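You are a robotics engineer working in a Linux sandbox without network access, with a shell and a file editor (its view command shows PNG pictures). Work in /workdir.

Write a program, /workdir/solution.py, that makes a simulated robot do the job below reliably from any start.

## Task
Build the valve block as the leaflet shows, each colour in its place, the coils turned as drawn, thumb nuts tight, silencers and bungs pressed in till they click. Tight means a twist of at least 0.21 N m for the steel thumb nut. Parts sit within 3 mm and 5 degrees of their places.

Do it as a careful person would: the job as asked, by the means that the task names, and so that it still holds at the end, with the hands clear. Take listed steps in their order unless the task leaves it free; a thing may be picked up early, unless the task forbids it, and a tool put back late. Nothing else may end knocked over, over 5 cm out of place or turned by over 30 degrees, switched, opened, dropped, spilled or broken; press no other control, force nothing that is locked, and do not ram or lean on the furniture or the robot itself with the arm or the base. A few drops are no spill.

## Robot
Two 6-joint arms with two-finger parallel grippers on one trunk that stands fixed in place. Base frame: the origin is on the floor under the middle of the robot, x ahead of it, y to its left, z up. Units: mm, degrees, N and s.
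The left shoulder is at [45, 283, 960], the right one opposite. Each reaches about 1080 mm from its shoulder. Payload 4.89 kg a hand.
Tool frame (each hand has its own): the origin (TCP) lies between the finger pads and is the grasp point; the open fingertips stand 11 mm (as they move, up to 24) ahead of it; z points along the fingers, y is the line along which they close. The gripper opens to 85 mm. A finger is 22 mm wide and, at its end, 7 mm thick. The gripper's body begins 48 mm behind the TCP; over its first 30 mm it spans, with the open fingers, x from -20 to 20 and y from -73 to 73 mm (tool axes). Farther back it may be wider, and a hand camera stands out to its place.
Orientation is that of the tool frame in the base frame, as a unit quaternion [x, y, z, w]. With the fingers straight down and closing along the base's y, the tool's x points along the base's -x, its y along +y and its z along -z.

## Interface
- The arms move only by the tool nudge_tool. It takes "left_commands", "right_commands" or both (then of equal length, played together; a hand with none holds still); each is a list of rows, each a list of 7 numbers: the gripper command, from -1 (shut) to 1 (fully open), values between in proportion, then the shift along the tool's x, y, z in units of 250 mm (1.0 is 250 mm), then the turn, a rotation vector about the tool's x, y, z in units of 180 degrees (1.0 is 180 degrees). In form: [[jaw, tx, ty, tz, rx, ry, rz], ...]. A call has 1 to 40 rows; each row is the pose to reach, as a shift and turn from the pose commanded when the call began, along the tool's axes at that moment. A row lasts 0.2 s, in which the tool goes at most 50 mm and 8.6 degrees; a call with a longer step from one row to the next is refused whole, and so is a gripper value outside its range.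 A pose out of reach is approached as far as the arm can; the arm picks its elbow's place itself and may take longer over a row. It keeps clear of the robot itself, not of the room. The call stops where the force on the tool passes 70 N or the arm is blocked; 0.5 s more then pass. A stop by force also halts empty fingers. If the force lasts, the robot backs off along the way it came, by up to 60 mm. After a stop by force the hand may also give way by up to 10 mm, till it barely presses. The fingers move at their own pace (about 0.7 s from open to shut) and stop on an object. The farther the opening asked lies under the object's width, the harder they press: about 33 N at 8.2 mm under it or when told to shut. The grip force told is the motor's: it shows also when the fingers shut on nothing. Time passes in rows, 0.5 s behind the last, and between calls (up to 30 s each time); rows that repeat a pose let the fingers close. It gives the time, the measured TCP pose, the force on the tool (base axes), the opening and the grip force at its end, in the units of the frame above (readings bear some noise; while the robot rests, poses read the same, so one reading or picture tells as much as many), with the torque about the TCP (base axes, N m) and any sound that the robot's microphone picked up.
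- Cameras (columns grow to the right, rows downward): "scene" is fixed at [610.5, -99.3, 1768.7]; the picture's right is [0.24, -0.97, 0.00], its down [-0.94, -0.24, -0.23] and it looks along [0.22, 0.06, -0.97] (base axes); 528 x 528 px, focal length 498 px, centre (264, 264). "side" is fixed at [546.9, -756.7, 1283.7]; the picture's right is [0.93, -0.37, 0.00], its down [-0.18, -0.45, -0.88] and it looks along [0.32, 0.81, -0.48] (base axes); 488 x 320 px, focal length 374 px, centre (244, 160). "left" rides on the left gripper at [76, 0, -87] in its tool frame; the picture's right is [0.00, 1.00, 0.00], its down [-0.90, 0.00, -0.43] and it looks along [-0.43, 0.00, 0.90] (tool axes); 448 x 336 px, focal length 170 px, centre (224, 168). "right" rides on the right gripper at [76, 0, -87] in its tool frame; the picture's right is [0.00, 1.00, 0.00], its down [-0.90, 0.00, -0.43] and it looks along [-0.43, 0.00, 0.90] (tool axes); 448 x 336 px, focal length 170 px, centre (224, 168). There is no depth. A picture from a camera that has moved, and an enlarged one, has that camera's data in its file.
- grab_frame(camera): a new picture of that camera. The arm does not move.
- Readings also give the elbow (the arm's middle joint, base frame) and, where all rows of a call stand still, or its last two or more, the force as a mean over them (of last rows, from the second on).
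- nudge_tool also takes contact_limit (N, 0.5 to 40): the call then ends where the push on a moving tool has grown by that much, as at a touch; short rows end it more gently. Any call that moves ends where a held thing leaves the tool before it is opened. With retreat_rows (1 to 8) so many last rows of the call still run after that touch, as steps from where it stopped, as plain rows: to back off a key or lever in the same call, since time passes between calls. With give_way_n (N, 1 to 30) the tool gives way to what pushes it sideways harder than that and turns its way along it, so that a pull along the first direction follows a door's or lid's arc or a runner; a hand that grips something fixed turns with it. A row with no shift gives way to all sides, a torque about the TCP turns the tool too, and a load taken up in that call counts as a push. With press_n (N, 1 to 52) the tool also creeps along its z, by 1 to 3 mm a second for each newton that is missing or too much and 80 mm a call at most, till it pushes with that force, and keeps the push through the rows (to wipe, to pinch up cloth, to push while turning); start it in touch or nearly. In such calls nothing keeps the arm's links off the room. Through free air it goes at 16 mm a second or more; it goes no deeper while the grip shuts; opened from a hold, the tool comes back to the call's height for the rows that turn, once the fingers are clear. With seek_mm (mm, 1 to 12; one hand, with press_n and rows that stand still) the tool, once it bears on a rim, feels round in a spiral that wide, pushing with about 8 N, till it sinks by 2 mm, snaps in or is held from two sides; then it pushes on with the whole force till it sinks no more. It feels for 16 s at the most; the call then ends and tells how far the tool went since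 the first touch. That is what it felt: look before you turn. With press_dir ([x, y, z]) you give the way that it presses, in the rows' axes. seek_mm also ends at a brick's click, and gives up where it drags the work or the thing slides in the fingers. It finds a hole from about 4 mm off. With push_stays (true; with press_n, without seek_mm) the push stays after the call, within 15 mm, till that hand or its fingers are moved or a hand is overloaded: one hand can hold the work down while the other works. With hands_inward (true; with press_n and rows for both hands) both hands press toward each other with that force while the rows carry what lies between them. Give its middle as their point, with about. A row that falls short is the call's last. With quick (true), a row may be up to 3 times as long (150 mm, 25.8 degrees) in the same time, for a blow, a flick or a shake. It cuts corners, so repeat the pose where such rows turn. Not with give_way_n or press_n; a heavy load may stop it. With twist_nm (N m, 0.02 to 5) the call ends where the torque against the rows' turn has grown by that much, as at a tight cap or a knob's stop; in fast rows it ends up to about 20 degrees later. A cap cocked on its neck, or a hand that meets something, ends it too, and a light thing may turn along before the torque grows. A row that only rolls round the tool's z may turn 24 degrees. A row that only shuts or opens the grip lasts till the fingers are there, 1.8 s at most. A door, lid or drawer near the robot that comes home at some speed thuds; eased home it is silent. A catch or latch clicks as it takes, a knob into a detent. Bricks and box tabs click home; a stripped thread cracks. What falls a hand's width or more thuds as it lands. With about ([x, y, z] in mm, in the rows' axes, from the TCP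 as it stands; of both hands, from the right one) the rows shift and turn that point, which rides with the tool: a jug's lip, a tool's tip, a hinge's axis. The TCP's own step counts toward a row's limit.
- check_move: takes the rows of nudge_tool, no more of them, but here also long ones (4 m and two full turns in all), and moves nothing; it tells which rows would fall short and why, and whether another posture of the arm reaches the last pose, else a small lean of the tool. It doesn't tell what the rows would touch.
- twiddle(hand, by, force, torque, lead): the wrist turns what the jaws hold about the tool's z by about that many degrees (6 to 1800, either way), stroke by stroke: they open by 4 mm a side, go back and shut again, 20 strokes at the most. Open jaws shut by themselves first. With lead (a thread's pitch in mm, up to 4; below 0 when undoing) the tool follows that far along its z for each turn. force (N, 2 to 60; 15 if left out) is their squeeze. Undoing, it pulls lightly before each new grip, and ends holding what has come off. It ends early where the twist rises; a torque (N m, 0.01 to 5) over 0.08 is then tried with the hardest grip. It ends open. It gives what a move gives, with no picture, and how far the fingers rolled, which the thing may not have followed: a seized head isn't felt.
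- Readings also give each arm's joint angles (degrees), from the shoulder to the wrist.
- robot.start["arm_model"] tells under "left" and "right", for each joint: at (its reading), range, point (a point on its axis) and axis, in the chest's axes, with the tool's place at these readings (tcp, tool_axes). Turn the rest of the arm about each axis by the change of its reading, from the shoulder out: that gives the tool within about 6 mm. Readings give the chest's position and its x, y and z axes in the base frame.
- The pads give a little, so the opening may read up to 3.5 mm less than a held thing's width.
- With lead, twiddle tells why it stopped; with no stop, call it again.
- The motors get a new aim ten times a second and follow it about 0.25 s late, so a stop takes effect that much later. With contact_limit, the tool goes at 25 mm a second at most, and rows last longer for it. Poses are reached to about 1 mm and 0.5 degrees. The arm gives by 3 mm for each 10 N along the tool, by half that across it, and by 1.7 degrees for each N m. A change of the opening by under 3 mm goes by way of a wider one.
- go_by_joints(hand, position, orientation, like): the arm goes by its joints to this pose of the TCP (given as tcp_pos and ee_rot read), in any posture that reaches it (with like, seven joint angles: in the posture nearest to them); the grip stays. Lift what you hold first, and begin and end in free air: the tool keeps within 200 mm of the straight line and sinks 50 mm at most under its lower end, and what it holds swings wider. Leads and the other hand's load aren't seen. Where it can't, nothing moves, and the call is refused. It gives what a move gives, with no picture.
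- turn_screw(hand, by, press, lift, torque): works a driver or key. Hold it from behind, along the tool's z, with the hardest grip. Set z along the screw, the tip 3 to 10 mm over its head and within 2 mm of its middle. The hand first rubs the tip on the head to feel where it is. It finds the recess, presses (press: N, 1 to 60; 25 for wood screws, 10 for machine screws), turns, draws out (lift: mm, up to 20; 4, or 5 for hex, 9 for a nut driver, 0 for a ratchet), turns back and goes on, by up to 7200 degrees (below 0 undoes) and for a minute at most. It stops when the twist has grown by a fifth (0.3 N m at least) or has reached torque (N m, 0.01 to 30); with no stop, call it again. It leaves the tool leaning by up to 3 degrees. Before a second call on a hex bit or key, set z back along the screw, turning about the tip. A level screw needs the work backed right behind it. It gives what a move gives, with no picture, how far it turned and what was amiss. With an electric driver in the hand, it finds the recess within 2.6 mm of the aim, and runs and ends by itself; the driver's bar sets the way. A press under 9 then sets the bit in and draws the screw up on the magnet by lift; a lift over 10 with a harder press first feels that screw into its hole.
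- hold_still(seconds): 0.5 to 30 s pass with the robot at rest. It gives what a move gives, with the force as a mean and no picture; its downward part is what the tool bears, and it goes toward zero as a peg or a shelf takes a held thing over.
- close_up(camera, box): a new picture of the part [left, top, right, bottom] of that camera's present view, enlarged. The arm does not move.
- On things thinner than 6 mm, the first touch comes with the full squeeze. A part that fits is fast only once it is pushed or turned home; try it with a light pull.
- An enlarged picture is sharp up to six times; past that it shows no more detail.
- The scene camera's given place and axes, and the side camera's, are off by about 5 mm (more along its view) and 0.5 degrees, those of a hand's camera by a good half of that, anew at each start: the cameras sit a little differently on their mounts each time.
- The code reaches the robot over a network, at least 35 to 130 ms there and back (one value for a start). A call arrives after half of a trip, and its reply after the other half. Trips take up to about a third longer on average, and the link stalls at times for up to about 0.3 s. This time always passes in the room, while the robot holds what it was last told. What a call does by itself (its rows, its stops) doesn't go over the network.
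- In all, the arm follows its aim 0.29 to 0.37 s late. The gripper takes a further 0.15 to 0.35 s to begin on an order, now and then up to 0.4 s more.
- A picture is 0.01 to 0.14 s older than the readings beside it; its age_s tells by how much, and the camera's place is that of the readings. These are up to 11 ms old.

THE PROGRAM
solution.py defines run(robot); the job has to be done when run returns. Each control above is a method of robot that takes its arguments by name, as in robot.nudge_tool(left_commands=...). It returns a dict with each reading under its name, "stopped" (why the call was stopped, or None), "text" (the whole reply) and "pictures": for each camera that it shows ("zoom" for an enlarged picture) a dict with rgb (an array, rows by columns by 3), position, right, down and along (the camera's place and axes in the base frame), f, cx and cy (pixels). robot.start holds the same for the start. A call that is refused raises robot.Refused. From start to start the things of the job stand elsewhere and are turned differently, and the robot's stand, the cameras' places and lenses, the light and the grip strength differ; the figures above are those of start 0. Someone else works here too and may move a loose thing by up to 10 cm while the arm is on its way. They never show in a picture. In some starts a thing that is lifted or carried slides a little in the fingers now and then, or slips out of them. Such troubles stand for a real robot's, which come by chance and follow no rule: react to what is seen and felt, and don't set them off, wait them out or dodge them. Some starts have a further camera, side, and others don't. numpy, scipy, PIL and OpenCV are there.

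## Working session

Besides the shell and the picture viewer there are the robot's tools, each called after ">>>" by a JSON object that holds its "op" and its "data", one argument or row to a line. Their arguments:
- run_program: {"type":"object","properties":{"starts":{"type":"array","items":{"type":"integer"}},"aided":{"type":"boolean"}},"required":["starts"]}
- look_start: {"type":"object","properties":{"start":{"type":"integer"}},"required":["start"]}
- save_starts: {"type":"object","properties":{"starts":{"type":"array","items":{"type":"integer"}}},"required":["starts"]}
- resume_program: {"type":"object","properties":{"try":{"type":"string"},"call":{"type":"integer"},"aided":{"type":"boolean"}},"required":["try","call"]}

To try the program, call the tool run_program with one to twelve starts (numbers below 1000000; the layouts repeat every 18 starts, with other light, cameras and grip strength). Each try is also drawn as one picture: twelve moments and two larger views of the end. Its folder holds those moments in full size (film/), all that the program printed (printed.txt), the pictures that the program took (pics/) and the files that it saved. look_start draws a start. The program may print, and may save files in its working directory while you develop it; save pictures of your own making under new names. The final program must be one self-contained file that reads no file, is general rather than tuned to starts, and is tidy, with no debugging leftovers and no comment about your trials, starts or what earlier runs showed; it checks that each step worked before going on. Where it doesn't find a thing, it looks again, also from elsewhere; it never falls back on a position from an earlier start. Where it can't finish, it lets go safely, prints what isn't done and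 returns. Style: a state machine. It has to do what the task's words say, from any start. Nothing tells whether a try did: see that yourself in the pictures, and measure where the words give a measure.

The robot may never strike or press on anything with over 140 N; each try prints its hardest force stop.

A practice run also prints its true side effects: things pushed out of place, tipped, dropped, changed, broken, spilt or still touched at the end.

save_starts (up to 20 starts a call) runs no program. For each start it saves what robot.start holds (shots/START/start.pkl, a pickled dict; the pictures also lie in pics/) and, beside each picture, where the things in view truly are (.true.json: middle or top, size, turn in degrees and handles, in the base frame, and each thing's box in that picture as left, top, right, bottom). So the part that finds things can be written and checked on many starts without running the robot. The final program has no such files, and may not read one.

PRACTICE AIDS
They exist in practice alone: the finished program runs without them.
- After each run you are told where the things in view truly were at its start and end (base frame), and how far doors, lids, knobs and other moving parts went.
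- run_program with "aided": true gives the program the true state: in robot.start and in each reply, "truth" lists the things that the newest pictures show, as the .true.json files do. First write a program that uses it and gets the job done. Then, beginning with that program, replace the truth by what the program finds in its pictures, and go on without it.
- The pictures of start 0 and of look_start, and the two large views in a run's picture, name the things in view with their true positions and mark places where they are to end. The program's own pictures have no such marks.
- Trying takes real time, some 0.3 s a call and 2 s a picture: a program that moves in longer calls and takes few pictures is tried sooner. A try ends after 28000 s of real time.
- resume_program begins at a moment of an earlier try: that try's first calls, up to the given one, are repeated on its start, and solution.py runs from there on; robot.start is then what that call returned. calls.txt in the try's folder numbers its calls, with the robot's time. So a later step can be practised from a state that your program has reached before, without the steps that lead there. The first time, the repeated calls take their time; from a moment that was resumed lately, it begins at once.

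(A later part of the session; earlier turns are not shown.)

>>> {"op": "run_program", "data": {
  "starts": [0,14,7,12],
  "aided": true
}}

```text
start 0: the program ran to its end; ended at 158 s after 90 calls; force stops 0; side effects: none; picture: runs/010_start0/film.png
truly, at the start (base frame, mm): red air valve middle [803.0, 288.0, 774.0], turned 169.0 degrees; solenoid coil middle [1007.0, -173.0, 753.0], turned -15.0 degrees; blue air valve middle [695.0, 83.0, 774.0], turned 166.0 degrees; solenoid coil middle [843.0, -190.0, 753.0], turned 70.0 degrees; blue air valve middle [1084.0, 219.0, 774.0], turned 22.0 degrees; solenoid coil middle [945.0, 63.0, 753.0], turned -61.0 degrees; green air valve middle [831.0, 198.0, 774.0], turned 146.0 degrees; solenoid coil middle [647.0, -210.0, 753.0], turned 122.0 degrees; yellow clamp bar middle [943.0, -240.0, 758.0], turned -90.0 degrees; steel thumb nut middle [881.0, -354.0, 747.0], turned -39.0 degrees; steel thumb nut middle [973.0, -9.0, 747.0], turned 99.0 degrees; bronze silencer middle [953.0, 319.0, 764.0], turned -90.0 degrees; bronze silencer middle [953.0, 273.0, 764.0], turned -90.0 degrees; orange port bung middle [953.0, 227.0, 758.0], turned -90.0 degrees; orange port bung middle [953.0, 181.0, 758.0], turned -90.0 degrees
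truly, at the end (base frame, mm): red air valve middle [833.0, 69.0, 804.0], turned -90.0 degrees; solenoid coil middle [1007.0, -173.0, 753.0], turned -15.0 degrees; blue air valve middle [833.0, 23.0, 804.0], turned -90.0 degrees; solenoid coil middle [843.0, -190.0, 753.0], turned 70.0 degrees; blue air valve middle [1084.0, 219.0, 774.0], turned 22.0 degrees; solenoid coil middle [945.0, 63.0, 753.0], turned -61.0 degrees; green air valve middle [831.0, 198.0, 774.0], turned 146.0 degrees; solenoid coil middle [647.0, -210.0, 753.0], turned 122.0 degrees; yellow clamp bar middle [943.0, -240.0, 758.0], turned -90.0 degrees; steel thumb nut middle [881.0, -354.0, 747.0], turned -39.0 degrees; steel thumb nut middle [973.0, -9.0, 747.0], turned 99.0 degrees; bronze silencer middle [953.0, 319.0, 764.0], turned -90.0 degrees; bronze silencer middle [953.0, 273.0, 764.0], turned -90.0 degrees; orange port bung middle [953.0, 227.0, 758.0], turned -90.0 degrees; orange port bung middle [953.0, 181.0, 758.0], turned -90.0 degrees; valve block leaflet middle [1160.0, -46.0, 873.0], turned -86.0 degrees
[#90] fitted 2 t 158.0 real 217

start 14: the program ran to its end; ended at 156 s after 84 calls; force stops 0; side effects: none; picture: runs/010_start14/film.png
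truly, at the start (base frame, mm): red air valve middle [587.0, -153.0, 774.0], turned 78.0 degrees; solenoid coil middle [1112.0, -218.0, 753.0], turned -42.0 degrees; blue air valve middle [838.0, -87.0, 774.0], turned 93.0 degrees; solenoid coil middle [746.0, -333.0, 753.0], turned -41.0 degrees; blue air valve middle [678.0, -266.0, 774.0], turned 24.0 degrees; solenoid coil middle [877.0, -426.0, 753.0], turned 178.0 degrees; green air valve middle [766.0, 234.0, 774.0], turned -99.0 degrees; solenoid coil middle [957.0, -328.0, 753.0], turned -129.0 degrees; yellow clamp bar middle [1049.0, -281.0, 758.0], turned -45.0 degrees; steel thumb nut middle [905.0, -181.0, 747.0], turned 111.0 degrees; steel thumb nut middle [976.0, -486.0, 747.0], turned -91.0 degrees; bronze silencer middle [660.0, 122.0, 764.0], turned -45.0 degrees; bronze silencer middle [693.0, 89.0, 764.0], turned -45.0 degrees; orange port bung middle [725.0, 57.0, 758.0], turned -45.0 degrees; orange port bung middle [758.0, 24.0, 758.0], turned -45.0 degrees
truly, at the end (base frame, mm): red air valve middle [752.0, -140.0, 804.0], turned -45.0 degrees; solenoid coil middle [1112.0, -218.0, 753.0], turned -42.0 degrees; blue air valve middle [838.0, -87.0, 774.0], turned 93.0 degrees; solenoid coil middle [746.0, -333.0, 753.0], turned -41.0 degrees; blue air valve middle [785.0, -172.0, 804.0], turned -45.0 degrees; solenoid coil middle [877.0, -426.0, 753.0], turned 178.0 degrees; green air valve middle [766.0, 234.0, 774.0], turned -99.0 degrees; solenoid coil middle [957.0, -328.0, 753.0], turned -129.0 degrees; yellow clamp bar middle [1049.0, -281.0, 758.0], turned -45.0 degrees; steel thumb nut middle [905.0, -181.0, 747.0], turned 111.0 degrees; steel thumb nut middle [976.0, -486.0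, 747.0], turned -91.0 degrees; bronze silencer middle [660.0, 122.0, 764.0], turned -45.0 degrees; bronze silencer middle [693.0, 89.0, 764.0], turned -45.0 degrees; orange port bung middle [725.0, 57.0, 758.0], turned -45.0 degrees; orange port bung middle [758.0, 24.0, 758.0], turned -45.0 degrees; valve block leaflet middle [1021.0, 60.0, 873.0], turned -48.0 degrees
[#84] fitted 2 t 155.6 real 211

start 7: the program ran to its end; ended at 231 s after 129 calls; force stops 0; side effects: none; picture: runs/010_start7/film.png
truly, at the start (base frame, mm): red air valve middle [669.0, 342.0, 774.0], turned 178.0 degrees; solenoid coil middle [1042.0, 71.0, 753.0], turned -12.0 degrees; blue air valve middle [794.0, 7.0, 774.0], turned 143.0 degrees; solenoid coil middle [747.0, 359.0, 753.0], turned -162.0 degrees; blue air valve middle [814.0, 296.0, 774.0], turned -163.0 degrees; solenoid coil middle [751.0, 283.0, 753.0], turned -90.0 degrees; green air valve middle [691.0, 84.0, 774.0], turned -91.0 degrees; solenoid coil middle [893.0, 348.0, 753.0], turned 127.0 degrees; yellow clamp bar middle [990.0, 293.0, 758.0], turned 0.0 degrees; steel thumb nut middle [1067.0, 353.0, 747.0], turned -43.0 degrees; steel thumb nut middle [881.0, 71.0, 747.0], turned 2.0 degrees; bronze silencer middle [431.0, 303.0, 764.0], turned 0.0 degrees; bronze silencer middle [477.0, 303.0, 764.0], turned 0.0 degrees; orange port bung middle [523.0, 303.0, 758.0], turned 0.0 degrees; orange port bung middle [569.0, 303.0, 758.0], turned 0.0 degrees; valve block leaflet middle [749.0, 511.0, 873.0], turned 0.0 degrees
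truly, at the end (base frame, mm): red air valve middle [681.0, 183.0, 804.0], turned 0.0 degrees; solenoid coil middle [1042.0, 71.0, 753.0], turned -12.0 degrees; blue air valve middle [727.0, 183.0, 804.0], turned 0.0 degrees; solenoid coil middle [747.0, 359.0, 753.0], turned -162.0 degrees; blue air valve middle [814.0, 296.0, 774.0], turned -163.0 degrees; solenoid coil middle [751.0, 283.0, 753.0], turned -90.0 degrees; green air valve middle [691.0, 84.0, 774.0], turned -91.0 degrees; solenoid coil middle [893.0, 348.0, 753.0], turned 127.0 degrees; yellow clamp bar middle [990.0, 293.0, 758.0], turned 0.0 degrees; steel thumb nut middle [1067.0, 353.0, 747.0], turned -43.0 degrees; steel thumb nut middle [881.0, 71.0, 747.0], turned 2.0 degrees; bronze silencer middle [431.0, 303.0, 764.0], turned 0.0 degrees; bronze silencer middle [477.0, 303.0, 764.0], turned 0.0 degrees; orange port bung middle [523.0, 303.0, 758.0], turned 0.0 degrees; orange port bung middle [569.0, 303.0, 758.0], turned 0.0 degrees; valve block leaflet middle [749.0, 511.0, 873.0], turned 0.0 degrees
[#129] fitted 2 t 230.5 real 309

start 12: the program ran to its end; ended at 199 s after 112 calls; force stops 0; side effects: none; picture: runs/010_start12/film.png
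truly, at the start (base frame, mm): red air valve middle [849.0, -108.0, 774.0], turned 65.0 degrees; solenoid coil middle [968.0, -136.0, 753.0], turned -21.0 degrees; blue air valve middle [655.0, -64.0, 774.0], turned -64.0 degrees; solenoid coil middle [881.0, -204.0, 753.0], turned 45.0 degrees; blue air valve middle [915.0, -25.0, 774.0], turned 15.0 degrees; solenoid coil middle [821.0, -407.0, 753.0], turned 22.0 degrees; green air valve middle [476.0, 27.0, 774.0], turned -53.0 degrees; solenoid coil middle [887.0, -502.0, 753.0], turned -151.0 degrees; yellow clamp bar middle [1049.0, -281.0, 758.0], turned -45.0 degrees; steel thumb nut middle [1010.0, -384.0, 747.0], turned 153.0 degrees; steel thumb nut middle [753.0, -289.0, 747.0], turned -52.0 degrees; bronze silencer middle [660.0, 122.0, 764.0], turned -45.0 degrees; bronze silencer middle [693.0, 89.0, 764.0], turned -45.0 degrees; orange port bung middle [725.0, 57.0, 758.0], turned -45.0 degrees; orange port bung middle [758.0, 24.0, 758.0], turned -45.0 degrees
truly, at the end (base frame, mm): red air valve middle [752.0, -140.0, 804.0], turned -45.0 degrees; solenoid coil middle [968.0, -136.0, 753.0], turned -21.0 degrees; blue air valve middle [785.0, -172.0, 804.0], turned -45.0 degrees; solenoid coil middle [881.0, -204.0, 753.0], turned 45.0 degrees; blue air valve middle [915.0, -25.0, 774.0], turned 15.0 degrees; solenoid coil middle [821.0, -407.0, 753.0], turned 22.0 degrees; green air valve middle [476.0, 27.0, 774.0], turned -53.0 degrees; solenoid coil middle [887.0, -502.0, 753.0], turned -151.0 degrees; yellow clamp bar middle [1049.0, -281.0, 758.0], turned -45.0 degrees; steel thumb nut middle [1010.0, -384.0, 747.0], turned 153.0 degrees; steel thumb nut middle [753.0, -289.0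, 747.0], turned -52.0 degrees; bronze silencer middle [660.0, 122.0, 764.0], turned -45.0 degrees; bronze silencer middle [693.0, 89.0, 764.0], turned -45.0 degrees; orange port bung middle [725.0, 57.0, 758.0], turned -45.0 degrees; orange port bung middle [758.0, 24.0, 758.0], turned -45.0 degrees; valve block leaflet middle [1013.0, 76.0, 873.0], turned -45.0 degrees
[#58] CARRY: the right arm stopped short: stopped in row 8 (right hand): the held thing left the tool; the commanded pose is now the measured one
[#112] fitted 2 t 199.2 real 259
```

```bash
cd /workdir && grep -h "cam \[" runs/010*/log.txt; cut -c1-190 runs/010_start12/log.txt | awk '/== SURVEY/{p=1} p' | sed -n '1,125p' | grep -v "pic scene"; grep -E "^==" runs/010_start7/log.txt | cut -c1-150
```

```text
      cam [-4.17, -2.43, 3.35, 0.1, -0.04, 0.16] block [839.73, 0.54, 739.94, -0.0, -0.0, -90.02]
      cam [1.24, -1.51, -0.27, -0.04, -0.1, 0.12] block [839.99, 0.72, 740.16, 0.0, 0.0, -89.7]
      cam [0.81, 0.54, -3.86, 0.04, 0.02, 0.44] block [806.43, -182.88, 739.64, 0.0, 0.0, -45.02]
      cam [2.04, 0.17, -2.13, 0.24, 0.25, 0.06] block [806.49, -182.64, 739.6, 0.0, 0.0, -44.83]
      cam [4.72, -1.62, -1.79, -0.06, -0.12, 0.01] block [806.68, -184.2, 740.51, 0.0, 0.0, -44.95]
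      cam [-1.64, 0.33, -2.3, 0.41, 0.08, 0.09] block [806.51, -184.5, 740.48, 0.0, 0.0, -44.73]
      cam [-0.84, 3.35, 1.97, 0.11, -0.12, -0.05] block [749.53, 189.85, 740.0, 0.0, 0.0, 0.28]
      cam [0.37, -1.07, -4.28, 0.37, -0.14, 0.09] block [749.94, 190.27, 740.43, 0.0, 0.0, -0.07]
== SURVEY #42 t74 real 89
      see red valve [ 843.7 -103.7  739.6] 65.4 tilt 0  0.94 0.86 True
      see red valve [ 837.5 -117.   753.6] 64.2 tilt 90  0.73 0.58 True
      see red valve [ 850.1 -123.   753.6] -115.8 tilt 90  0.73 0.58 True
      see thumb nut [ 753.9 -288.5  739.6] 0.0 tilt 0  0.99 0.67 True
      see coil [ 886.3 -207.4  739.6] 44.5 tilt 0  0.88 0.59 True
      see coil [ 877.3 -216.5  752.6] 45.1 tilt 90  0.89 0.59 True
      see coil [ 895.3 -198.8  752.6] 43.7 tilt 90  0.88 0.66 True
      see coil [ 889.7 -217.6  766.4] 44.4 tilt 90  0.73 0.68 True
      see thumb nut [ 890.3 -206.9  739.6] 0.0 tilt 0  0.82 0.49 False
      see coil [ 967.5 -139.8  739.6] -20.9 tilt 0  0.96 0.88 True
      see coil [ 955.1 -135.2  752.6] -20.8 tilt 90  0.92 0.77 True
      see coil [ 979.7 -144.4  752.6] -20.0 tilt 90  0.91 0.75 True
      see coil [ 958.7 -153.7  766.4] -19.7 tilt 90  0.79 0.77 True
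      see thumb nut [ 973.6 -127.2  739.6] 0.0 tilt 0  0.70 0.32 False
      see blue valve [660.9 -60.  739.6] -63.9 tilt 0  0.93 0.83 True
      see blue valve [653.7 -45.4 753.6] -62.4 tilt 90  0.73 0.64 True
      see blue valve [641.7 -51.4 753.6] 115.6 tilt 90  0.73 0.59 True
      see blue valve [660.4 -64.6 771.7] -62.1 tilt 90  0.63 0.42 False
      see blue valve [647.9 -70.8 757.6] -64.8 tilt 90  0.59 0.46 False
      see clamp bar [1050.5 -279.3  753.6] 135.2 tilt 0  1.00 0.86 True
      see coil [ 895.3 -198.7  752.6] 43.8 tilt 90  0.88 0.63 True
      see coil [ 967.5 -139.9  739.6] -20.3 tilt 0  0.95 0.84 True
      see red valve [ 843.7 -103.7  739.6] 65.4 tilt 0  0.95 0.87 True
      see bung [758.   25.8 743.6] 135.2 tilt 0  0.92 0.88 True
      see bung [725.4  58.2 743.6] 135.2 tilt 0  0.93 0.94 True
      see silencer [692.7  90.8 743.6] 135.2 tilt 0  0.96 0.85 True
      see silencer [660.  123.4 743.6] 135.2 tilt 0  0.99 0.83 True
      see blue valve [913.6 -16.1 739.6] 15.8 tilt 0  0.93 0.88 True
      see blue valve [899.3 -20.5 753.6] 16.9 tilt 90  0.77 0.58 True
      see blue valve [903.3 -33.9 753.6] -163.2 tilt 90  0.75 0.56 True
      see blue valve [926.7 -30.5 771.7] -74.3 tilt 90  0.63 0.28 False
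      see blue valve [918.7 -32.2 757.6] 24.6 tilt 90  0.65 0.28 False
      see thumb nut [ 754.  -288.5  739.6] 0.0 tilt 0  0.99 0.71 True
      see coil [ 886.2 -495.9  739.6] -150.7 tilt 0  0.97 0.81 True
      see coil [ 897.4 -489.5  752.6] -150.9 tilt 90  0.96 0.72 True
      see coil [ 874.6 -502.1  752.6] -151.0 tilt 90  0.96 0.74 True
      see coil [ 876.3 -483.2  766.4] -150.8 tilt 90  0.83 0.81 True
      see thumb nut [ 891.4 -504.4  739.6] 0.0 tilt 0  0.71 0.29 False
      see coil [ 824.9 -412.6  739.6] 22.5 tilt 0  0.95 0.65 True
      see coil [ 812.6 -417.1  752.6] 21.8 tilt 90  0.96 0.59 True
      see coil [ 836.7 -407.4  752.6] 21.4 tilt 90  0.96 0.67 True
      see coil [ 817.4 -400.3  766.4] -158.7 tilt 90  0.82 0.80 True
      see thumb nut [ 827.6 -414.5  739.6] 0.0 tilt 0  0.72 0.44 False
      see clamp bar [1050.4 -279.2  753.6] 135.2 tilt 0  1.00 0.86 True
      see coil [ 886.2 -495.8  739.6] -151.7 tilt 0  0.95 0.78 True
      see thumb nut [1073.3 -563.3  739.6] 0.0 tilt 0  0.69 0.22 False
      see thumb nut [1135.4 -550.1  739.6] 0.0 tilt 0  0.78 0.50 False
      see thumb nut [1011.5 -383.3  739.6] 0.0 tilt 0  0.92 0.67 True
      see blue valve [660.9 -60.  739.6] -63.7 tilt 0  0.93 0.85 True
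      see bung [725.4  58.1 743.6] 135.2 tilt 0  0.90 0.94 True
      see silencer [692.8  90.8 743.6] 135.2 tilt 0  0.97 0.83 True
      see silencer [660.  123.2 743.6] 135.2 tilt 0  0.97 0.83 True
      see green valve [481.2  31.4 739.6] -52.9 tilt 0  0.98 0.90 True
      see green valve [478.6  11.6 753.6] 126.2 tilt 90  0.81 0.50 True
      see green valve [489.9  19.9 753.6] -53.8 tilt 90  0.80 0.54 True
      see green valve [483.1  24.7 771.7] -50.9 tilt 90  0.61 0.45 False
      see green valve [474.5  15.5 757.6] -35.5 tilt 90  0.63 0.31 False
== CHOOSE #50 t74 real 107
== APPROACH #50 t74 real 110 red valve right w50 tilt 0/0 cost 1.8 [ 843.7 -103.7  739.6] [ 757.6 -134.   769.6] [-0.  -7.  25.9]
   #51 nudge r 20 t94 [848.9, -105.2, 876.6] F [0.0, -0.6, -0.5] w 85.2  
   #52 nudge r 1 t95 [848.9, -105.2, 876.6] F [0.0, 0.4, -0.7] w 85.2  
   #53 nudge r 4 t96 [849.9, -106.0, 840.1] F [0.4, 0.9, 0.1] w 59.4  
   #54 pic right
      truth [849.0, -108.0, 774.0] 65.0 0 [740.0, 808.0]
      see red valve [ 843.6 -104.2  739.6] 65.9 tilt 0  0.97 0.91 True
== GRASP #54 t96 real 119 red valve right w50 tilt 0/0 cost 0.0 [ 843.6 -104.2  739.6] [ 757.6 -134.   769.6] [-0.  -7.  25.9]
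   #55 nudge r 3 t98 [849.1, -106.7, 836.0] F [1.1, 0.5, -0.3] w 59.4  
   #56 nudge r 19 t103 [850.2, -106.7, 764.5] F [0.5, -0.5, -0.1] w 59.4 {'contact_limit': 4.5} 
   #57 nudge r 1 t105 [850.2, -106.7, 764.5] F [0.3, 0.2, 0.8] w 50.2  
== CARRY #57 t105 real 127
   #58 nudge r 8 t107 [850.3, -108.8, 876.5] F [1.1, -0.1, -0.2] w 0.0  ['stopped in row 8 (right hand): the held thing left the tool; the commanded pose is now the measured one']
>>> CARRY: the right arm stopped short: stopped in row 8 (right hand): the held thing left the tool; the commanded pose is now the measured one
== RECOVER #58 t107 real 131
   #59 hold_ r 0 t109 [850.1, -108.7, 876.2] F [0.0, 0.4, 0.3] w 0.0  
   #60 nudge r 1 t111 [850.1, -108.6, 876.2] F [-0.1, 0.0, 1.0] w 59.3  
== SURVEY #60 t111 real 134
   #61 nudge r 3 t112 [850.0, -108.5, 885.4] F [-0.4, -0.6, 0.2] w 59.3  
   #62 go_by r 0 t113 [850.0, -108.6, 885.4] F [-0.5, 0.2, 0.5] w 59.3  
   #63 nudge r 20 t118 [331.2, -328.3, 1061.0] F [-0.2, -0.6, 0.7] w 59.3  
   #64 nudge r 1 t119 [331.3, -328.3, 1061.2] F [0.5, -0.5, -0.3] w 59.3  
      see coil [ 895.4 -198.8  752.6] 43.9 tilt 90  0.87 0.67 True
      see coil [ 967.5 -139.8  739.6] -21.1 tilt 0  0.94 0.88 True
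      see bung [758.   25.7 743.6] 135.2 tilt 0  0.92 0.91 True
      see blue valve [913.6 -16.1 739.6] 15.8 tilt 0  0.92 0.88 True
      see red valve [ 843.6 -104.4  739.6] 65.7 tilt 0  0.95 0.86 True
== CHOOSE #65 t119 real 141
== APPROACH #65 t119 real 143 red valve right w50 tilt 0/0 cost 1.8 [ 843.6 -104.4  739.6] [ 757.6 -134.   769.6] [-0.  -7.  25.9]
   #66 nudge r 20 t126 [850.2, -106.3, 884.7] F [0.1, -0.2, 0.5] w 59.3  
   #67 nudge r 1 t128 [850.2, -106.3, 884.7] F [-0.4, 0.6, -0.1] w 59.3  
   #68 nudge r 4 t129 [849.7, -107.2, 840.8] F [0.3, 0.5, -0.1] w 59.3  
   #69 pic right
      truth [849.0, -109.0, 774.0] 66.0 0 [740.0, 808.0]
      see red valve [ 843.4 -104.8  739.6] 65.9 tilt 0  0.96 0.92 True
== GRASP #69 t129 real 151 red valve right w50 tilt 0/0 cost 0.0 [ 843.4 -104.8  739.6] [ 757.6 -134.   769.6] [-0.  -7.  25.9]
   #70 nudge r 3 t131 [849.2, -108.3, 835.1] F [0.3, -0.1, -0.2] w 59.3  
   #71 nudge r 19 t135 [849.8, -108.1, 765.5] F [0.0, 0.4, 0.6] w 59.3 {'contact_limit': 4.5} 
   #72 nudge r 1 t138 [849.8, -108.1, 765.4] F [-1.0, 0.3, 0.6] w 50.0  
== CARRY #72 t138 real 158
   #73 nudge r 8 t140 [848.8, -108.7, 890.8] F [0.0, -0.4, -0.3] w 50.0  
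   #74 nudge r 17 t144 [752.8, -138.9, 892.6] F [-0.4, 0.5, -1.6] w 50.0  
== INSERT #74 t144 real 172
   #75 pic right
      truth [752.0, -138.0, 901.0] -45.0 0 [867.0, 935.0]
      held [-0.8  1.   0.   0.   0.  -0.5] share 0.80 off goal [-0.7  1.1 97.2  0.   0.  -0.3]
   #76 nudge r 6 t146 [752.2, -140.2, 809.1] F [-0.2, 0.0, -1.1] w 50.0  
   #77 pic right
      truth [751.0, -139.0, 818.0] -45.0 0 [784.0, 852.0]
      held [-0.2  0.2  0.   0.   0.  -0.6] share 0.75 off goal [-0.4 -0.1 13.7  0.   0.  -0.8]
   #78 nudge r 3 t148 [753.2, -140.7, 809.1] F [0.3, 0.6, -0.9] w 50.0  
   #79 pic right
      truth [752.0, -140.0, 818.0] -44.0 0 [784.0, 852.0]
      held [ 0.5 -0.5 -1.2 -0.   0.1  0.8] share 0.82 off goal [ 1.  -0.2 12.5 -0.   0.1  0.8]
   #80 nudge r 3 t150 [753.1, -140.5, 810.7] F [-0.1, -0.5, -1.6] w 50.0  
   #81 pic right
      truth [752.0, -140.0, 819.0] -45.0 0 [785.0, 854.0]
== FIND_BLOCK #6 t2 real 4
== CALIBRATE #11 t8 real 20
== MAP_BENCH #33 t60 real 64
== SURVEY #39 t68 real 81
== CHOOSE #43 t68 real 95
== APPROACH #43 t68 real 101 red valve left w28 tilt 0/0 cost 6.6 [669.  336.1 740.4] [541.  143.8 740.4] [-0.  -7.  28.8]
== GRASP #46 t90 real 112 red valve left w28 tilt 0/0 cost 4.5 [668.5 335.2 740.4] [541.  143.8 740.4] [-0.  -7.  28.8]
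== CARRY #49 t100 real 120
== PUT_DOWN #52 t109 real 132
== CHOOSE #56 t117 real 140
== APPROACH #56 t117 real 141 red valve left w50 tilt 0/0 cost 1.5 [540.9 142.  740. ] [680.9 190.4 770.4] [-0.  -7.  25.9]
== GRASP #61 t127 real 149 red valve left w50 tilt 0/0 cost 0.0 [541.2 141.8 740. ] [680.9 190.4 770.4] [-0.  -7.  25.9]
== CARRY #64 t135 real 156
== INSERT #66 t140 real 167
== PRESS_HOME #74 t148 real 184
== CHECK_SEAT #77 t153 real 194
== CHOOSE #80 t156 real 197
== APPROACH #80 t156 real 199 blue valve right w50 tilt 8/8 cost 2.4 [789.6   1.2 740.4] [726.9 190.3 770.4] [-0.9 -7.  25.8]
== GRASP #87 t174 real 212 blue valve right w50 tilt 8/8 cost 0.7 [788.9   1.6 740.4] [726.9 190.3 770.4] [-0.9 -7.  25.8]
== CARRY #90 t182 real 219
== INSERT #93 t192 real 235
== PRESS_HOME #123 t223 real 297
== CHECK_SEAT #126 t228 real 306
== CHOOSE #129 t230 real 309
```

```bash
cd /workdir && cut -c1-170 runs/010_start7/log.txt | awk '/== INSERT #93/{p=1} p' | grep -v " pic "; grep -h -E "seat" runs/010*/log.txt; cut -c1-170 runs/010_start0/log.txt | awk '/== INSERT/{p=1} /== CHECK/{p=0} p' | grep -v -E " pic |truth"
```

```text
== INSERT #93 t192 real 235
      truth [721.0, 185.0, 898.0] 0.0 0 [864.0, 932.0]
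      held [-2.8  0.9  0.1 -0.   0.7  0.2] share 0.97 off goal [-5.3  2.2 94.1 -0.1  0.7  0.3]
   #95 nudge r 6 t194 [725.8, 184.4, 804.6] F [0.1, 0.2, -1.2] w 50.0  
      truth [723.0, 184.0, 815.0] 0.0 1 [781.0, 849.0]
      held [-0.4 -0.  -0.   0.  -0.  -0. ] share 0.88 off goal [-3.3  2.  11.1  0.1  0.1  0.3]
   #97 nudge r 3 t196 [726.8, 184.0, 805.3] F [0.1, -0.1, -1.2] w 50.0  
      truth [724.0, 184.0, 816.0] 0.0 1 [781.0, 850.0]
      held [-0.1  0.1 -0.  -0.   0.   0. ] share 0.90 off goal [-2.4  1.7 11.8  0.1  0.1  0.4]
   #99 nudge r 3 t197 [726.9, 184.0, 805.6] F [0.5, -0.2, -0.6] w 50.0  
      truth [725.0, 184.0, 816.0] 0.0 1 [782.0, 850.0]
      held [ 0. -0.  0.  0. -0. -0.] share 0.88 off goal [-2.3  1.7 12.1  0.1  0.1  0.3]
   #101 nudge r 5 t198 [727.5, 183.6, 801.7] F [1.7, 0.1, -0.6] w 50.0 {'contact_limit': 4.5} ["stopped in row 4 (right hand): the force on the tool changed by as much as
   #102 nudge r 6 t200 [727.3, 183.7, 801.7] F [3.1, -1.5, 3.5] w 50.0 {'press_n': 4} 
   #103 nudge r 3 t202 [726.5, 183.9, 807.5] F [-0.5, 0.3, -1.5] w 50.0  
      truth [724.0, 184.0, 818.0] 0.0 1 [784.0, 852.0]
      held [-0.2 -0.2 -0.  -0.  -0.   0.1] share 0.91 off goal [-2.8  1.4 14.  -0.   0.   0.4]
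   #105 nudge r 3 t203 [726.7, 184.9, 805.6] F [-0.5, 0.3, -0.9] w 50.0  
      truth [724.0, 185.0, 816.0] 0.0 1 [782.0, 850.0]
      held [ 0.3 -0.   0.   0.   0.  -0.5] share 0.93 off goal [-2.3  2.4 12.1 -0.   0.  -0.1]
   #107 nudge r 3 t205 [726.6, 183.8, 805.7] F [-0.2, -1.0, -0.7] w 50.0  
      truth [724.0, 184.0, 816.0] 0.0 1 [782.0, 850.0]
      held [-0.2  0.3  0.  -0.  -0.   0.2] share 0.92 off goal [-2.6  1.6 12.2 -0.   0.   0.6]
   #109 nudge r 3 t206 [726.8, 184.8, 805.9] F [-0.4, -0.2, -2.4] w 50.0  
      truth [724.0, 185.0, 816.0] 0.0 1 [782.0, 851.0]
      held [ 0.3 -0.4 -0.  -0.   0.  -0.4] share 0.85 off goal [-2.1  2.3 12.4 -0.  -0.1 -0.3]
   #111 nudge r 5 t208 [727.1, 184.4, 802.7] F [-1.2, 0.6, 0.4] w 50.0 {'contact_limit': 4.5} ["stopped in row 3 (right hand): the force on the tool changed by as much as
   #112 nudge r 6 t210 [727.1, 184.4, 802.6] F [-0.1, -0.3, 3.3] w 50.0 {'press_n': 4} 
   #113 nudge r 3 t211 [726.7, 184.2, 808.5] F [0.3, 0.2, -1.1] w 50.0  
      truth [724.0, 184.0, 819.0] 0.0 1 [785.0, 853.0]
      held [ 0.4  0.1 -0.   0.  -0.   0.4] share 0.93 off goal [-1.7  1.7 15.  -0.1 -0.1  0.1]
   #115 nudge r 3 t212 [727.0, 184.2, 805.0] F [0.2, -0.2, -2.3] w 50.0  
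      truth [725.0, 184.0, 815.0] 0.0 1 [781.0, 850.0]
      held [-0.2  0.   0.   0.  -0.   0. ] share 0.91 off goal [-1.6  1.8 11.5 -0.  -0.1  0.2]
   #117 nudge r 3 t214 [727.0, 184.2, 805.8] F [-0.5, 0.6, -1.8] w 50.0  
      truth [725.0, 184.0, 816.0] 0.0 1 [782.0, 850.0]
      held [-0.2  0.2  0.  -0.   0.  -0.5] share 0.87 off goal [-1.8  2.  12.3 -0.  -0.1 -0.3]
   #119 nudge r 3 t215 [727.1, 184.2, 805.5] F [-0.3, 0.4, -1.3] w 50.0  
      truth [725.0, 184.0, 816.0] 0.0 1 [781.0, 850.0]
      held [-0.1  0.1  0.   0.  -0.   0.5] share 0.88 off goal [-1.9  2.1 12.  -0.  -0.1  0.6]
   #121 nudge r 5 t217 [727.4, 183.7, 802.1] F [1.1, -1.1, -0.5] w 50.0 {'contact_limit': 4.5} ["stopped in row 4 (right hand): the force on the tool changed by as much a
   #122 nudge r 6 t221 [729.0, 182.7, 793.9] F [1.4, 0.6, 1.2] w 50.0 {'press_n': 8, 'seek_mm': 3} ['the right tool went since the first touch: [0.7, -0.7, -7.3]', 'stopp
   #123 nudge r 5 t223 [729.0, 182.7, 793.9] F [-1.2, 0.4, -0.1] w 50.0 {'press_n': 1.5} 
== PRESS_HOME #123 t223 real 297
   #124 nudge r 6 t225 [729.1, 182.8, 793.8] F [-2.8, -3.2, 13.0] w 50.0 {'press_n': 16} 
   #125 nudge r 5 t226 [729.2, 183.0, 793.8] F [-0.2, -0.5, 0.1] w 50.0 {'press_n': 1.5} 
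   #126 nudge r 1 t228 [729.2, 183.0, 793.8] F [-0.7, 0.2, 0.2] w 58.5  
== CHECK_SEAT #126 t228 real 306
   #127 nudge r 5 t230 [728.9, 182.8, 837.9] F [0.1, 0.6, 0.1] w 58.5  
   #128 nudge r 1 t230 [728.8, 182.8, 837.9] F [-1.0, -0.4, -0.1] w 58.5  
      truth [727.0, 183.0, 804.0] 0.0 0 [770.0, 838.0]
      seat [-0.1  0.4  0.   0.   0.   0.4] 0.97
>>> Fitted: blue valve
== CHOOSE #129 t230 real 309
>>> fitted 2 t 230.5 real 309
      seat [ 0.3  0.2  0.   0.   0.  -0.1] 0.87
      seat [-0.1  0.1  0.   0.   0.   0.1] 0.94
      seat [ 0.1  0.1  0.   0.   0.  -0.2] 0.58
      seat [ 0.2  0.1  0.   0.   0.  -0.1] 0.77
      seat [ 0.2  0.4  0.   0.   0.  -0.1] 0.88
      seat [ 0.1 -0.   0.   0.   0.  -0. ] 0.93
      seat [ 0.2  0.4  0.   0.   0.  -0.4] 0.83
      seat [-0.1  0.4  0.   0.   0.   0.4] 0.97
== INSERT #56 t102 real 127
      held [-1.2 -0.2 -0.   0.   0.  -0.7] share 0.80 off goal [-1.7 -0.2 96.9 -0.2  0.1 -0.8]
   #58 nudge l 6 t105 [832.7, 67.9, 810.0] F [0.5, 0.5, -1.0] w 50.2  
      held [-0.   0.  -0.8  0.  -1.8  0.2] share 0.88 off goal [ 0.2 -0.2 13.4  0.1 -1.5  0.3]
   #60 nudge l 3 t107 [833.1, 67.6, 810.4] F [-0.3, -1.1, -0.8] w 50.2  
      held [-0.2  0.   0.   0.  -0.   0.3] share 0.85 off goal [-0.3  0.1 13.8 -0.3 -0.1  0. ]
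   #62 nudge l 6 t109 [833.2, 67.6, 796.3] F [-1.0, 0.3, 1.7] w 50.2 {'contact_limit': 4.5} 
== PRESS_HOME #62 t109 real 143
   #63 nudge l 6 t111 [833.4, 67.7, 795.6] F [-5.8, 2.8, 14.1] w 50.2 {'press_n': 16} 
   #64 nudge l 5 t113 [833.4, 67.6, 795.7] F [0.4, -0.3, -0.4] w 50.2 {'press_n': 1.5} 
   #65 nudge l 1 t114 [833.4, 67.7, 795.7] F [0.2, -0.7, 0.4] w 59.9  
== INSERT #78 t144 real 191
      held [-1.1 -0.2 -0.   0.   0.  -0.6] share 0.87 off goal [-1.5 -0.9 97.  -0.2  0.1 -0.8]
   #80 nudge l 6 t146 [832.5, 22.7, 810.6] F [0.3, -0.5, -1.1] w 50.1  
      held [-0.3 -0.3 -0.  -0.   0.   0.4] share 0.86 off goal [-0.7 -0.7 14.8  0.1  0.2  0.4]
   #82 nudge l 3 t148 [832.7, 22.2, 810.3] F [-0.5, -0.6, -1.3] w 50.1  
      held [ 0.2  0.2  0.   0.  -0.  -0.1] share 0.89 off goal [ 0.1 -0.3 14.5  0.1  0.2 -0.2]
   #84 nudge l 6 t150 [833.1, 22.1, 795.8] F [0.4, 0.2, 1.1] w 50.1 {'contact_limit': 4.5} ["stopped in row 6 (left hand): the force on the tool changed by as much as was
== PRESS_HOME #84 t150 real 203
   #85 nudge l 6 t152 [833.1, 22.1, 795.7] F [-2.0, 2.5, 13.1] w 50.1 {'press_n': 16} 
   #86 nudge l 5 t154 [833.1, 22.1, 795.7] F [0.3, -0.6, -0.3] w 50.1 {'press_n': 1.5} 
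   #87 nudge l 1 t155 [833.1, 22.1, 795.7] F [-0.3, -0.1, -0.6] w 59.6  
```

```bash
cd /workdir; wc -l src/*.py; cat src/a_geometry.py src/b_models.py
```

```text
  174 src/a_geometry.py
  160 src/b_models.py
  452 src/c_vision.py
  210 src/d_robot.py
  166 src/e_cell.py
  251 src/f_plan.py
  379 src/g_job.py
  130 src/z_debug.py
 1922 total
import itertools
from contextlib import suppress
from dataclasses import dataclass
from enum import Enum, auto
from functools import cached_property, lru_cache

import cv2
import numpy as np
from scipy import ndimage
from scipy.spatial.transform import Rotation


class Setback(Exception):
    """A step did not work."""


# ----------------------------------------------------------------------------
# Poses (4 x 4 matrices; mm and degrees)
# ----------------------------------------------------------------------------


def shift(x=0.0, y=0.0, z=0.0):
    pose = np.eye(4)
    pose[:3, 3] = x, y, z
    return pose


def turn(x=0.0, y=0.0, z=0.0):
    pose = np.eye(4)
    pose[:3, :3] = cv2.Rodrigues(np.radians(np.array([x, y, z], float)))[0]
    return pose


def twist(six):
    return shift(*six[:3]) @ turn(*six[3:])


def inverse(pose):
    result = np.eye(4)
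    result[:3, :3] = pose[:3, :3].T
    result[:3, 3] = -pose[:3, :3].T @ pose[:3, 3]
    return result


def apply(pose, points):
    return np.asarray(points, float) @ pose[:3, :3].T + pose[:3, 3]


def rotation_vector(pose):
    return Rotation.from_matrix(pose[:3, :3]).as_rotvec(degrees=True)


def angle_between(a, b):
    return float(np.linalg.norm(rotation_vector(inverse(a) @ b)))


def yaw_of(pose):
    return float(np.degrees(np.arctan2(pose[1, 0], pose[0, 0])))


def tilt_of(pose):
    return float(np.degrees(np.arccos(np.clip(pose[2, 2], -1, 1))))


def wrap(angle, period=360.0):
    return (angle + period / 2) % period - period / 2


def unit(vectors):
    return vectors / np.maximum(np.linalg.norm(vectors, axis=-1, keepdims=True), 1e-12)


def apart(a, b):
    """Level distance between two poses."""
    return float(np.linalg.norm(a[:2, 3] - b[:2, 3]))


# ----------------------------------------------------------------------------
# Shapes: every thing is a list of convex solids
# ----------------------------------------------------------------------------


class Solid:
    """The convex hull of two matching, counter-clockwise polygons.

    `rims` weighs the lower rim, the sides and the upper rim as edges to look for.
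    """

    def __init__(self, lower, upper, colour=None, rims=(1.0, 1.0, 1.0)):
        lower, upper = np.asarray(lower, float), np.asarray(upper, float)
        count = len(lower)
        this = np.arange(count)
        after, before = np.roll(this, -1), np.roll(this, 1)
        self.colour = colour
        self.corners = np.vstack([lower, upper])
        self.centre = self.corners.mean(0)
        self.radius = np.linalg.norm(self.corners - self.centre, axis=1).max()
        cap = unit(np.cross(lower[1] - lower[0], lower[2] - lower[1]))
        self.normals = np.vstack([unit(np.cross(lower[after] - lower, upper - lower)), -cap, cap])
        self.offsets = np.sum(self.normals * np.vstack([lower, lower[0], upper[0]]), axis=1)
        self.edge_from = np.vstack([lower, lower, upper])
        self.edge_to = np.vstack([lower[after], upper, upper[after]])
        self.edge_faces = np.column_stack([
            np.tile(this, 3), np.concatenate([np.full(count, count), before, np.full(count, count + 1)])])
        self.edge_sharp = np.sum(np.prod(self.normals[self.edge_faces], axis=1), axis=1) < 0.8
        self.edge_weight = np.repeat(rims, count)

    def distance(self, points):
        """A lower bound of each point's distance; negative inside."""
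        return (points @ self.normals.T - self.offsets).max(axis=-1)

    def hit(self, eye, rays):
        """The multiple of each ray at which it enters the solid; inf if it misses."""
        slope = rays @ self.normals.T
        slope[np.abs(slope) < 1e-9] = 1e-9
        reach = (self.offsets - self.normals @ eye) / slope
        enter = np.where(slope < 0, reach, 0.0).max(axis=1)
        leave = np.where(slope > 0, reach, np.inf).min(axis=1)
        return np.where(enter < leave, enter, np.inf)

    def outline(self, eye, spacing):
        """Points, tangents and weights of the edges that face the eye."""
        facing = (self.normals @ eye > self.offsets)[self.edge_faces].sum(axis=1)
        shown = np.flatnonzero(((facing == 1) | (facing == 2) & self.edge_sharp) & (self.edge_weight > 0))
        spans = self.edge_to[shown] - self.edge_from[shown]
        counts = np.maximum(1, np.linalg.norm(spans, axis=1) // spacing).astype(int)
        edge = np.repeat(np.arange(len(shown)), counts)
        share = (np.arange(len(edge)) - (np.cumsum(counts) - counts)[edge] + 0.5) / counts[edge]
        points = self.edge_from[shown][edge] + spans[edge] * share[:, None]
        return points, unit(spans)[edge], self.edge_weight[shown][edge]


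def box(xs, ys, zs, colour=None, rims=(1.0, 1.0, 1.0)):
    ring = [(xs[0], ys[0]), (xs[1], ys[0]), (xs[1], ys[1]), (xs[0], ys[1])]
    return Solid(*([(x, y, z) for x, y in ring] for z in zs), colour, rims)


def rod(x, y, zs, radius, colour=None, rims=(1.0, 1.0, 1.0), top_radius=None, sides=20):
    angles = np.arange(sides) * 2 * np.pi / sides
    ring = np.column_stack([np.cos(angles), np.sin(angles), np.zeros(sides)]) / np.cos(np.pi / sides)
    return Solid(ring * radius + (x, y, zs[0]), ring * (top_radius or radius) + (x, y, zs[1]), colour, rims)


def hole(x, y, z, radius, colour=None, facing=1):
    """A bore's mouth, drawn as a thin disc on a face that looks up (1) or down (-1)."""
    return rod(x, y, sorted((z, z + 0.02 * facing)), radius, colour, (facing < 0, 0, facing > 0))


def cast(shape, eye, rays):
    """For each ray: where it first meets the shape, and which solid that is (-1: none)."""
    depth, index = np.full(len(rays), np.inf), np.full(len(rays), -1)
    heading = unit(rays)
    for number, solid in enumerate(shape):
        toward = solid.centre - eye
        near = np.flatnonzero(toward @ toward - (heading @ toward) ** 2 < solid.radius ** 2)
        if len(near):
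            reach = solid.hit(eye, rays[near])
            first = reach < depth[near]
            depth[near[first]], index[near[first]] = reach[first], number
    return depth, index


def cover(things, eye, rays):
    """For each ray, where it first meets one of the (shape, pose)."""
    depth = np.full(len(rays), np.inf)
    for shape, pose in things:
        depth = np.minimum(depth, cast(shape, apply(inverse(pose), eye), rays @ pose[:3, :3])[0])
    return depth


def corners_of(shape):
    return np.vstack([solid.corners for solid in shape])


# ----------------------------------------------------------------------------
# The product. Block frame: origin on the bench between the two posts, x from
# the leaflet's left to its right, y from the ports towards the posts, z up.
# ----------------------------------------------------------------------------

BENCH_HEIGHT = 740.0
PLATE_TOP, VALVE_TOP, POST_TOP, BAR_TOP, STUD_TOP = 30.0, 60.0, 86.0, 94.0, 107.0
STATIONS = (-69.0, -23.0, 23.0, 69.0)
POSTS = (-106.0, 106.0)
PORTS, PORT_ROW = (-78.0, -26.0, 26.0, 78.0), -60.0
RACK_SLOTS, RACK_TOP = (-69.0, -23.0, 23.0, 69.0), 16.0
PIN_LENGTH = 12.0
CRADLE_TOP = 14.0
THREAD_PITCH = 1.25
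TIGHT_NM = 0.21

FOOT = (0.4, 1.0, 1.0)
STANDING = (0.0, 1.0, 1.0)
DOMED = (0.0, 1.0, 0.3)
UNSEEN = (0.0, 0.0, 0.0)

BLOCK = ([box((-124, 124), (-78, 24), (0, PLATE_TOP - 0.3), 'grey', (0.3, 0.3, 1)),
          box((-146, 146), (-23, 2), (0, 6), None, UNSEEN)]
         + [rod(x, y, (PLATE_TOP, 38), radius, 'brass', DOMED)
            for x in STATIONS for y, radius in ((-20, 4.4), (6, 3.4))]
         + [hole(x, PORT_ROW, PLATE_TOP - 0.3, 4.8) for x in PORTS]
         + [rod(x, 0, (PLATE_TOP, POST_TOP), 8.9, None, STANDING) for x in POSTS]
         + [rod(x, 0, (POST_TOP, STUD_TOP), 3.9, None, STANDING) for x in POSTS])
RACK = [box((-85, 85), (-16, 16), (0, RACK_TOP), 'grey', FOOT), box((-108, 108), (-12, 12), (0, 4), 'grey', (0, 0, 0.4))]
CRADLE = [box((-58, 58), (-21, 21), (0, 4))] + [box((x - 5, x + 5), (-21, 21), (0, 19)) for x in (-46, 46)]
LEAFLET = [Solid(*([(x, 0, 0), (x, 193, 0), (x, 150, 265)] for x in (-211, 211)), 'grey')]

UPRIGHT = np.eye(4)
BOX_ATTITUDES = (UPRIGHT, turn(y=90), turn(y=-90), turn(x=90), turn(x=-90))


@dataclass
class Grip:
    """A way to hold a part. The fingers close along the part's y, turned by `yaw` and `lean`."""
    width: float
    point: tuple
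    yaw: float = 0.0
    lean: float = 0.0
    cost: float = 0.0
    exact: bool = True       # firm and true enough to fit the part, not just to move it


def rough_grips(outline, height, yaws=range(0, 360, 15)):
    """Grips from all sides on a cross-section with these corners."""
    rim = np.linspace(outline, np.roll(outline, 1, axis=0), 20).reshape(-1, 2)
    grips = []
    for yaw in yaws:
        across = rim @ turn(z=yaw)[:2, :2]
        reach = across[np.abs(across[:, 0]) < 13, 1]
        point = apply(turn(z=yaw), (0, (reach.min() + reach.max()) / 2, height))
        grips += [Grip(round(np.ptp(reach)), point, yaw, lean, 2.5, False) for lean in (0, -15, 15)]
    return grips


@dataclass(eq=False)
class Kind:
    """A sort of part, in a frame at the foot of its axis, turned as it sits on the block."""
    name: str
    shape: list
    colour: str
    grips: list
    attitudes: tuple         # how it can lie on the bench
    entry: float             # height over its seat at which it first meets its mate
    push: float              # force that seats it
    symmetry: float = 360.0  # the turn about z that leaves it alike; 0 for a round part
    easy_tilt: float = 18.0  # the hand's tilt up to which it is easy to fit
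    clicks: bool = False

    def __post_init__(self):
        self.corners = corners_of(self.shape)
        self.centre = self.shape[0].centre
        self.radius = np.linalg.norm(self.corners - self.centre, axis=1).max()
        self.least_width = min(grip.width for grip in self.grips) / 2


def valve_kind(colour):
    shape = [box((-14, 14), (-32, 18), (0, 30), colour, FOOT), rod(0, 0, (30, 67), 5, None, DOMED),
             rod(0, -24, (30, 32.5), 3.3, 'brass'), box((-10, 10), (-32.05, -32), (9, 22), None, UNSEEN)]
    grips = ([Grip(50, (0, -7, 19), yaw) for yaw in (0, 180)] + [Grip(28, (0, -7, 19), yaw, exact=False) for yaw in (90, 270)]
             + rough_grips(shape[1].corners[:, :2], 54))
    return Kind(colour + ' valve', shape, colour, grips, BOX_ATTITUDES, entry=8, push=16)


VALVES = {colour: valve_kind(colour) for colour in ('red', 'blue', 'green')}
COIL = Kind('coil',
            [box((-13, 13), (-15, 15), (0, 26), 'dark', FOOT), box((-8.8, 8.8), (15, 26.8), (4.5, 21.5), 'pale'),
             hole(0, 0, 26, 5.4, 'dark'), hole(0, 0, 0, 5.4, 'dark', -1), box((-10, 10), (-15.05, -15), (7, 19), None, UNSEEN)],
            'grey',
            [Grip(42, (0, 6, 14), yaw) for yaw in (0, 180)] + [Grip(26, (0, 0, 17), yaw, exact=False) for yaw in (90, 270)]
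            + rough_grips([(-13, -15), (13, -15), (13, 15), (9, 15), (9, 27), (-9, 27), (-9, 15), (-13, 15)], 15),
            BOX_ATTITUDES, entry=38, push=5)
BAR = Kind('clamp bar',
           [box((-121, 121), (-12, 12), (0, 8), 'yellow', FOOT)]
           + [hole(x, 0, 8, 5.9) for x in STATIONS] + [hole(x, 0, 8, 4.8) for x in POSTS],
           'yellow', [Grip(24, (x, 0, 3.2), cost=abs(x) / 12) for x in range(-88, 89, 8)], (UPRIGHT,),
           entry=21, push=8, symmetry=180, easy_tilt=25)
NUT = Kind('thumb nut',
           [rod(0, 0, (4, 14.7), 13.8, None, (0.3, 0.6, 0)), rod(0, 0, (0, 4), 9, None, UNSEEN),
            hole(0, 0, 14.7, 13.8, 'grey'), hole(0, 0, 14.75, 5.1)],
           'grey', [Grip(28, (0, 0, 9.5), lean=lean, exact=not lean) for lean in (0, -10, 10)], (UPRIGHT,),
           entry=13, push=4, symmetry=0, easy_tilt=1)
SILENCER = Kind('silencer',
                [rod(0, 0, (21, 40.5), 6.9, 'bronze', STANDING, 5.4), rod(0, 0, (12, 21), 7.8, 'brass', FOOT),
                 rod(0, 0, (0, 12), 3.8, 'brass', (0.3, 1, 0))],
                'bronze', [Grip(16, (0, 0, 18.5))], (turn(x=95),), entry=12, push=20, symmetry=0, clicks=True)
BUNG = Kind('bung',
            [rod(0, 0, (12, 27.7), 6.8, 'orange', FOOT), rod(0, 0, (0, 12), 3.8, 'orange', (0.3, 1, 0))],
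            'orange', [Grip(14, (0, 0, 21))], (turn(x=90), turn(x=180)), entry=12, push=20, symmetry=0, clicks=True)
KINDS = (*VALVES.values(), BAR, COIL, NUT, SILENCER, BUNG)

BUILD_ORDER = ([(VALVES[colour], shift(x, 0, PLATE_TOP)) for colour, x in zip(('red', 'blue', 'blue', 'green'), STATIONS)]
               + [(COIL, shift(x, 0, VALVE_TOP)) for x in STATIONS]
               + [(BAR, shift(0, 0, POST_TOP))]
               + [(NUT, shift(x, 0, BAR_TOP)) for x in POSTS]
               + [(kind, shift(PORTS[port], PORT_ROW, PLATE_TOP - PIN_LENGTH))
                  for kind, port in ((SILENCER, 0), (SILENCER, 3), (BUNG, 1), (BUNG, 2))])

# ----------------------------------------------------------------------------
# The gripper, in its tool frame
# ----------------------------------------------------------------------------

FULL_OPENING = 85.0


def fingertip(width):
    """How far the fingertips stand ahead of the TCP at this opening."""
    return float(np.sqrt(57.15 ** 2 - (width / 2 - 4.9) ** 2)) - 32.6


def gripper_boxes(width):
    tip, half = fingertip(width), width / 2
    finger = [((-11, 11), (half, half + 7), (tip - 38, tip)),
              ((-8, 8), (half + 7, half + 13.5), (tip - 42, tip - 5)),
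              ((-19.5, 19.5), (half + 1, half + 15), (tip - 72, tip - 38)),
              ((-14, 14), (half + 15, half + 33), (tip - 62, tip - 42))]
    mirrored = [(xs, (-ys[1], -ys[0]), zs) for xs, ys, zs in finger]
    return finger + mirrored + [((-20, 20), (-73, 73), (-95, -48))]


HAND_BOXES = [((36, 102), (-14, 14), (-122, -79)), ((-56, -32), (-14, 14), (-122, -79)), ((-34, 34), (-34, 34), (-180, -90))]


def gripper_shape(width):
    return [box(*((low - 0.8, high + 0.8) for low, high in spans)) for spans in gripper_boxes(width)]


def box_skin(spans, spacing):
    """Points spread over a box's faces."""
    axes = [np.linspace(low, high, int((high - low) // spacing) + 2) for low, high in spans]
    grid = np.stack(np.meshgrid(*axes, indexing='ij'), axis=-1)
    outer = np.ones(grid.shape[:3], bool)
    outer[1:-1, 1:-1, 1:-1] = False
    return grid[outer]
```

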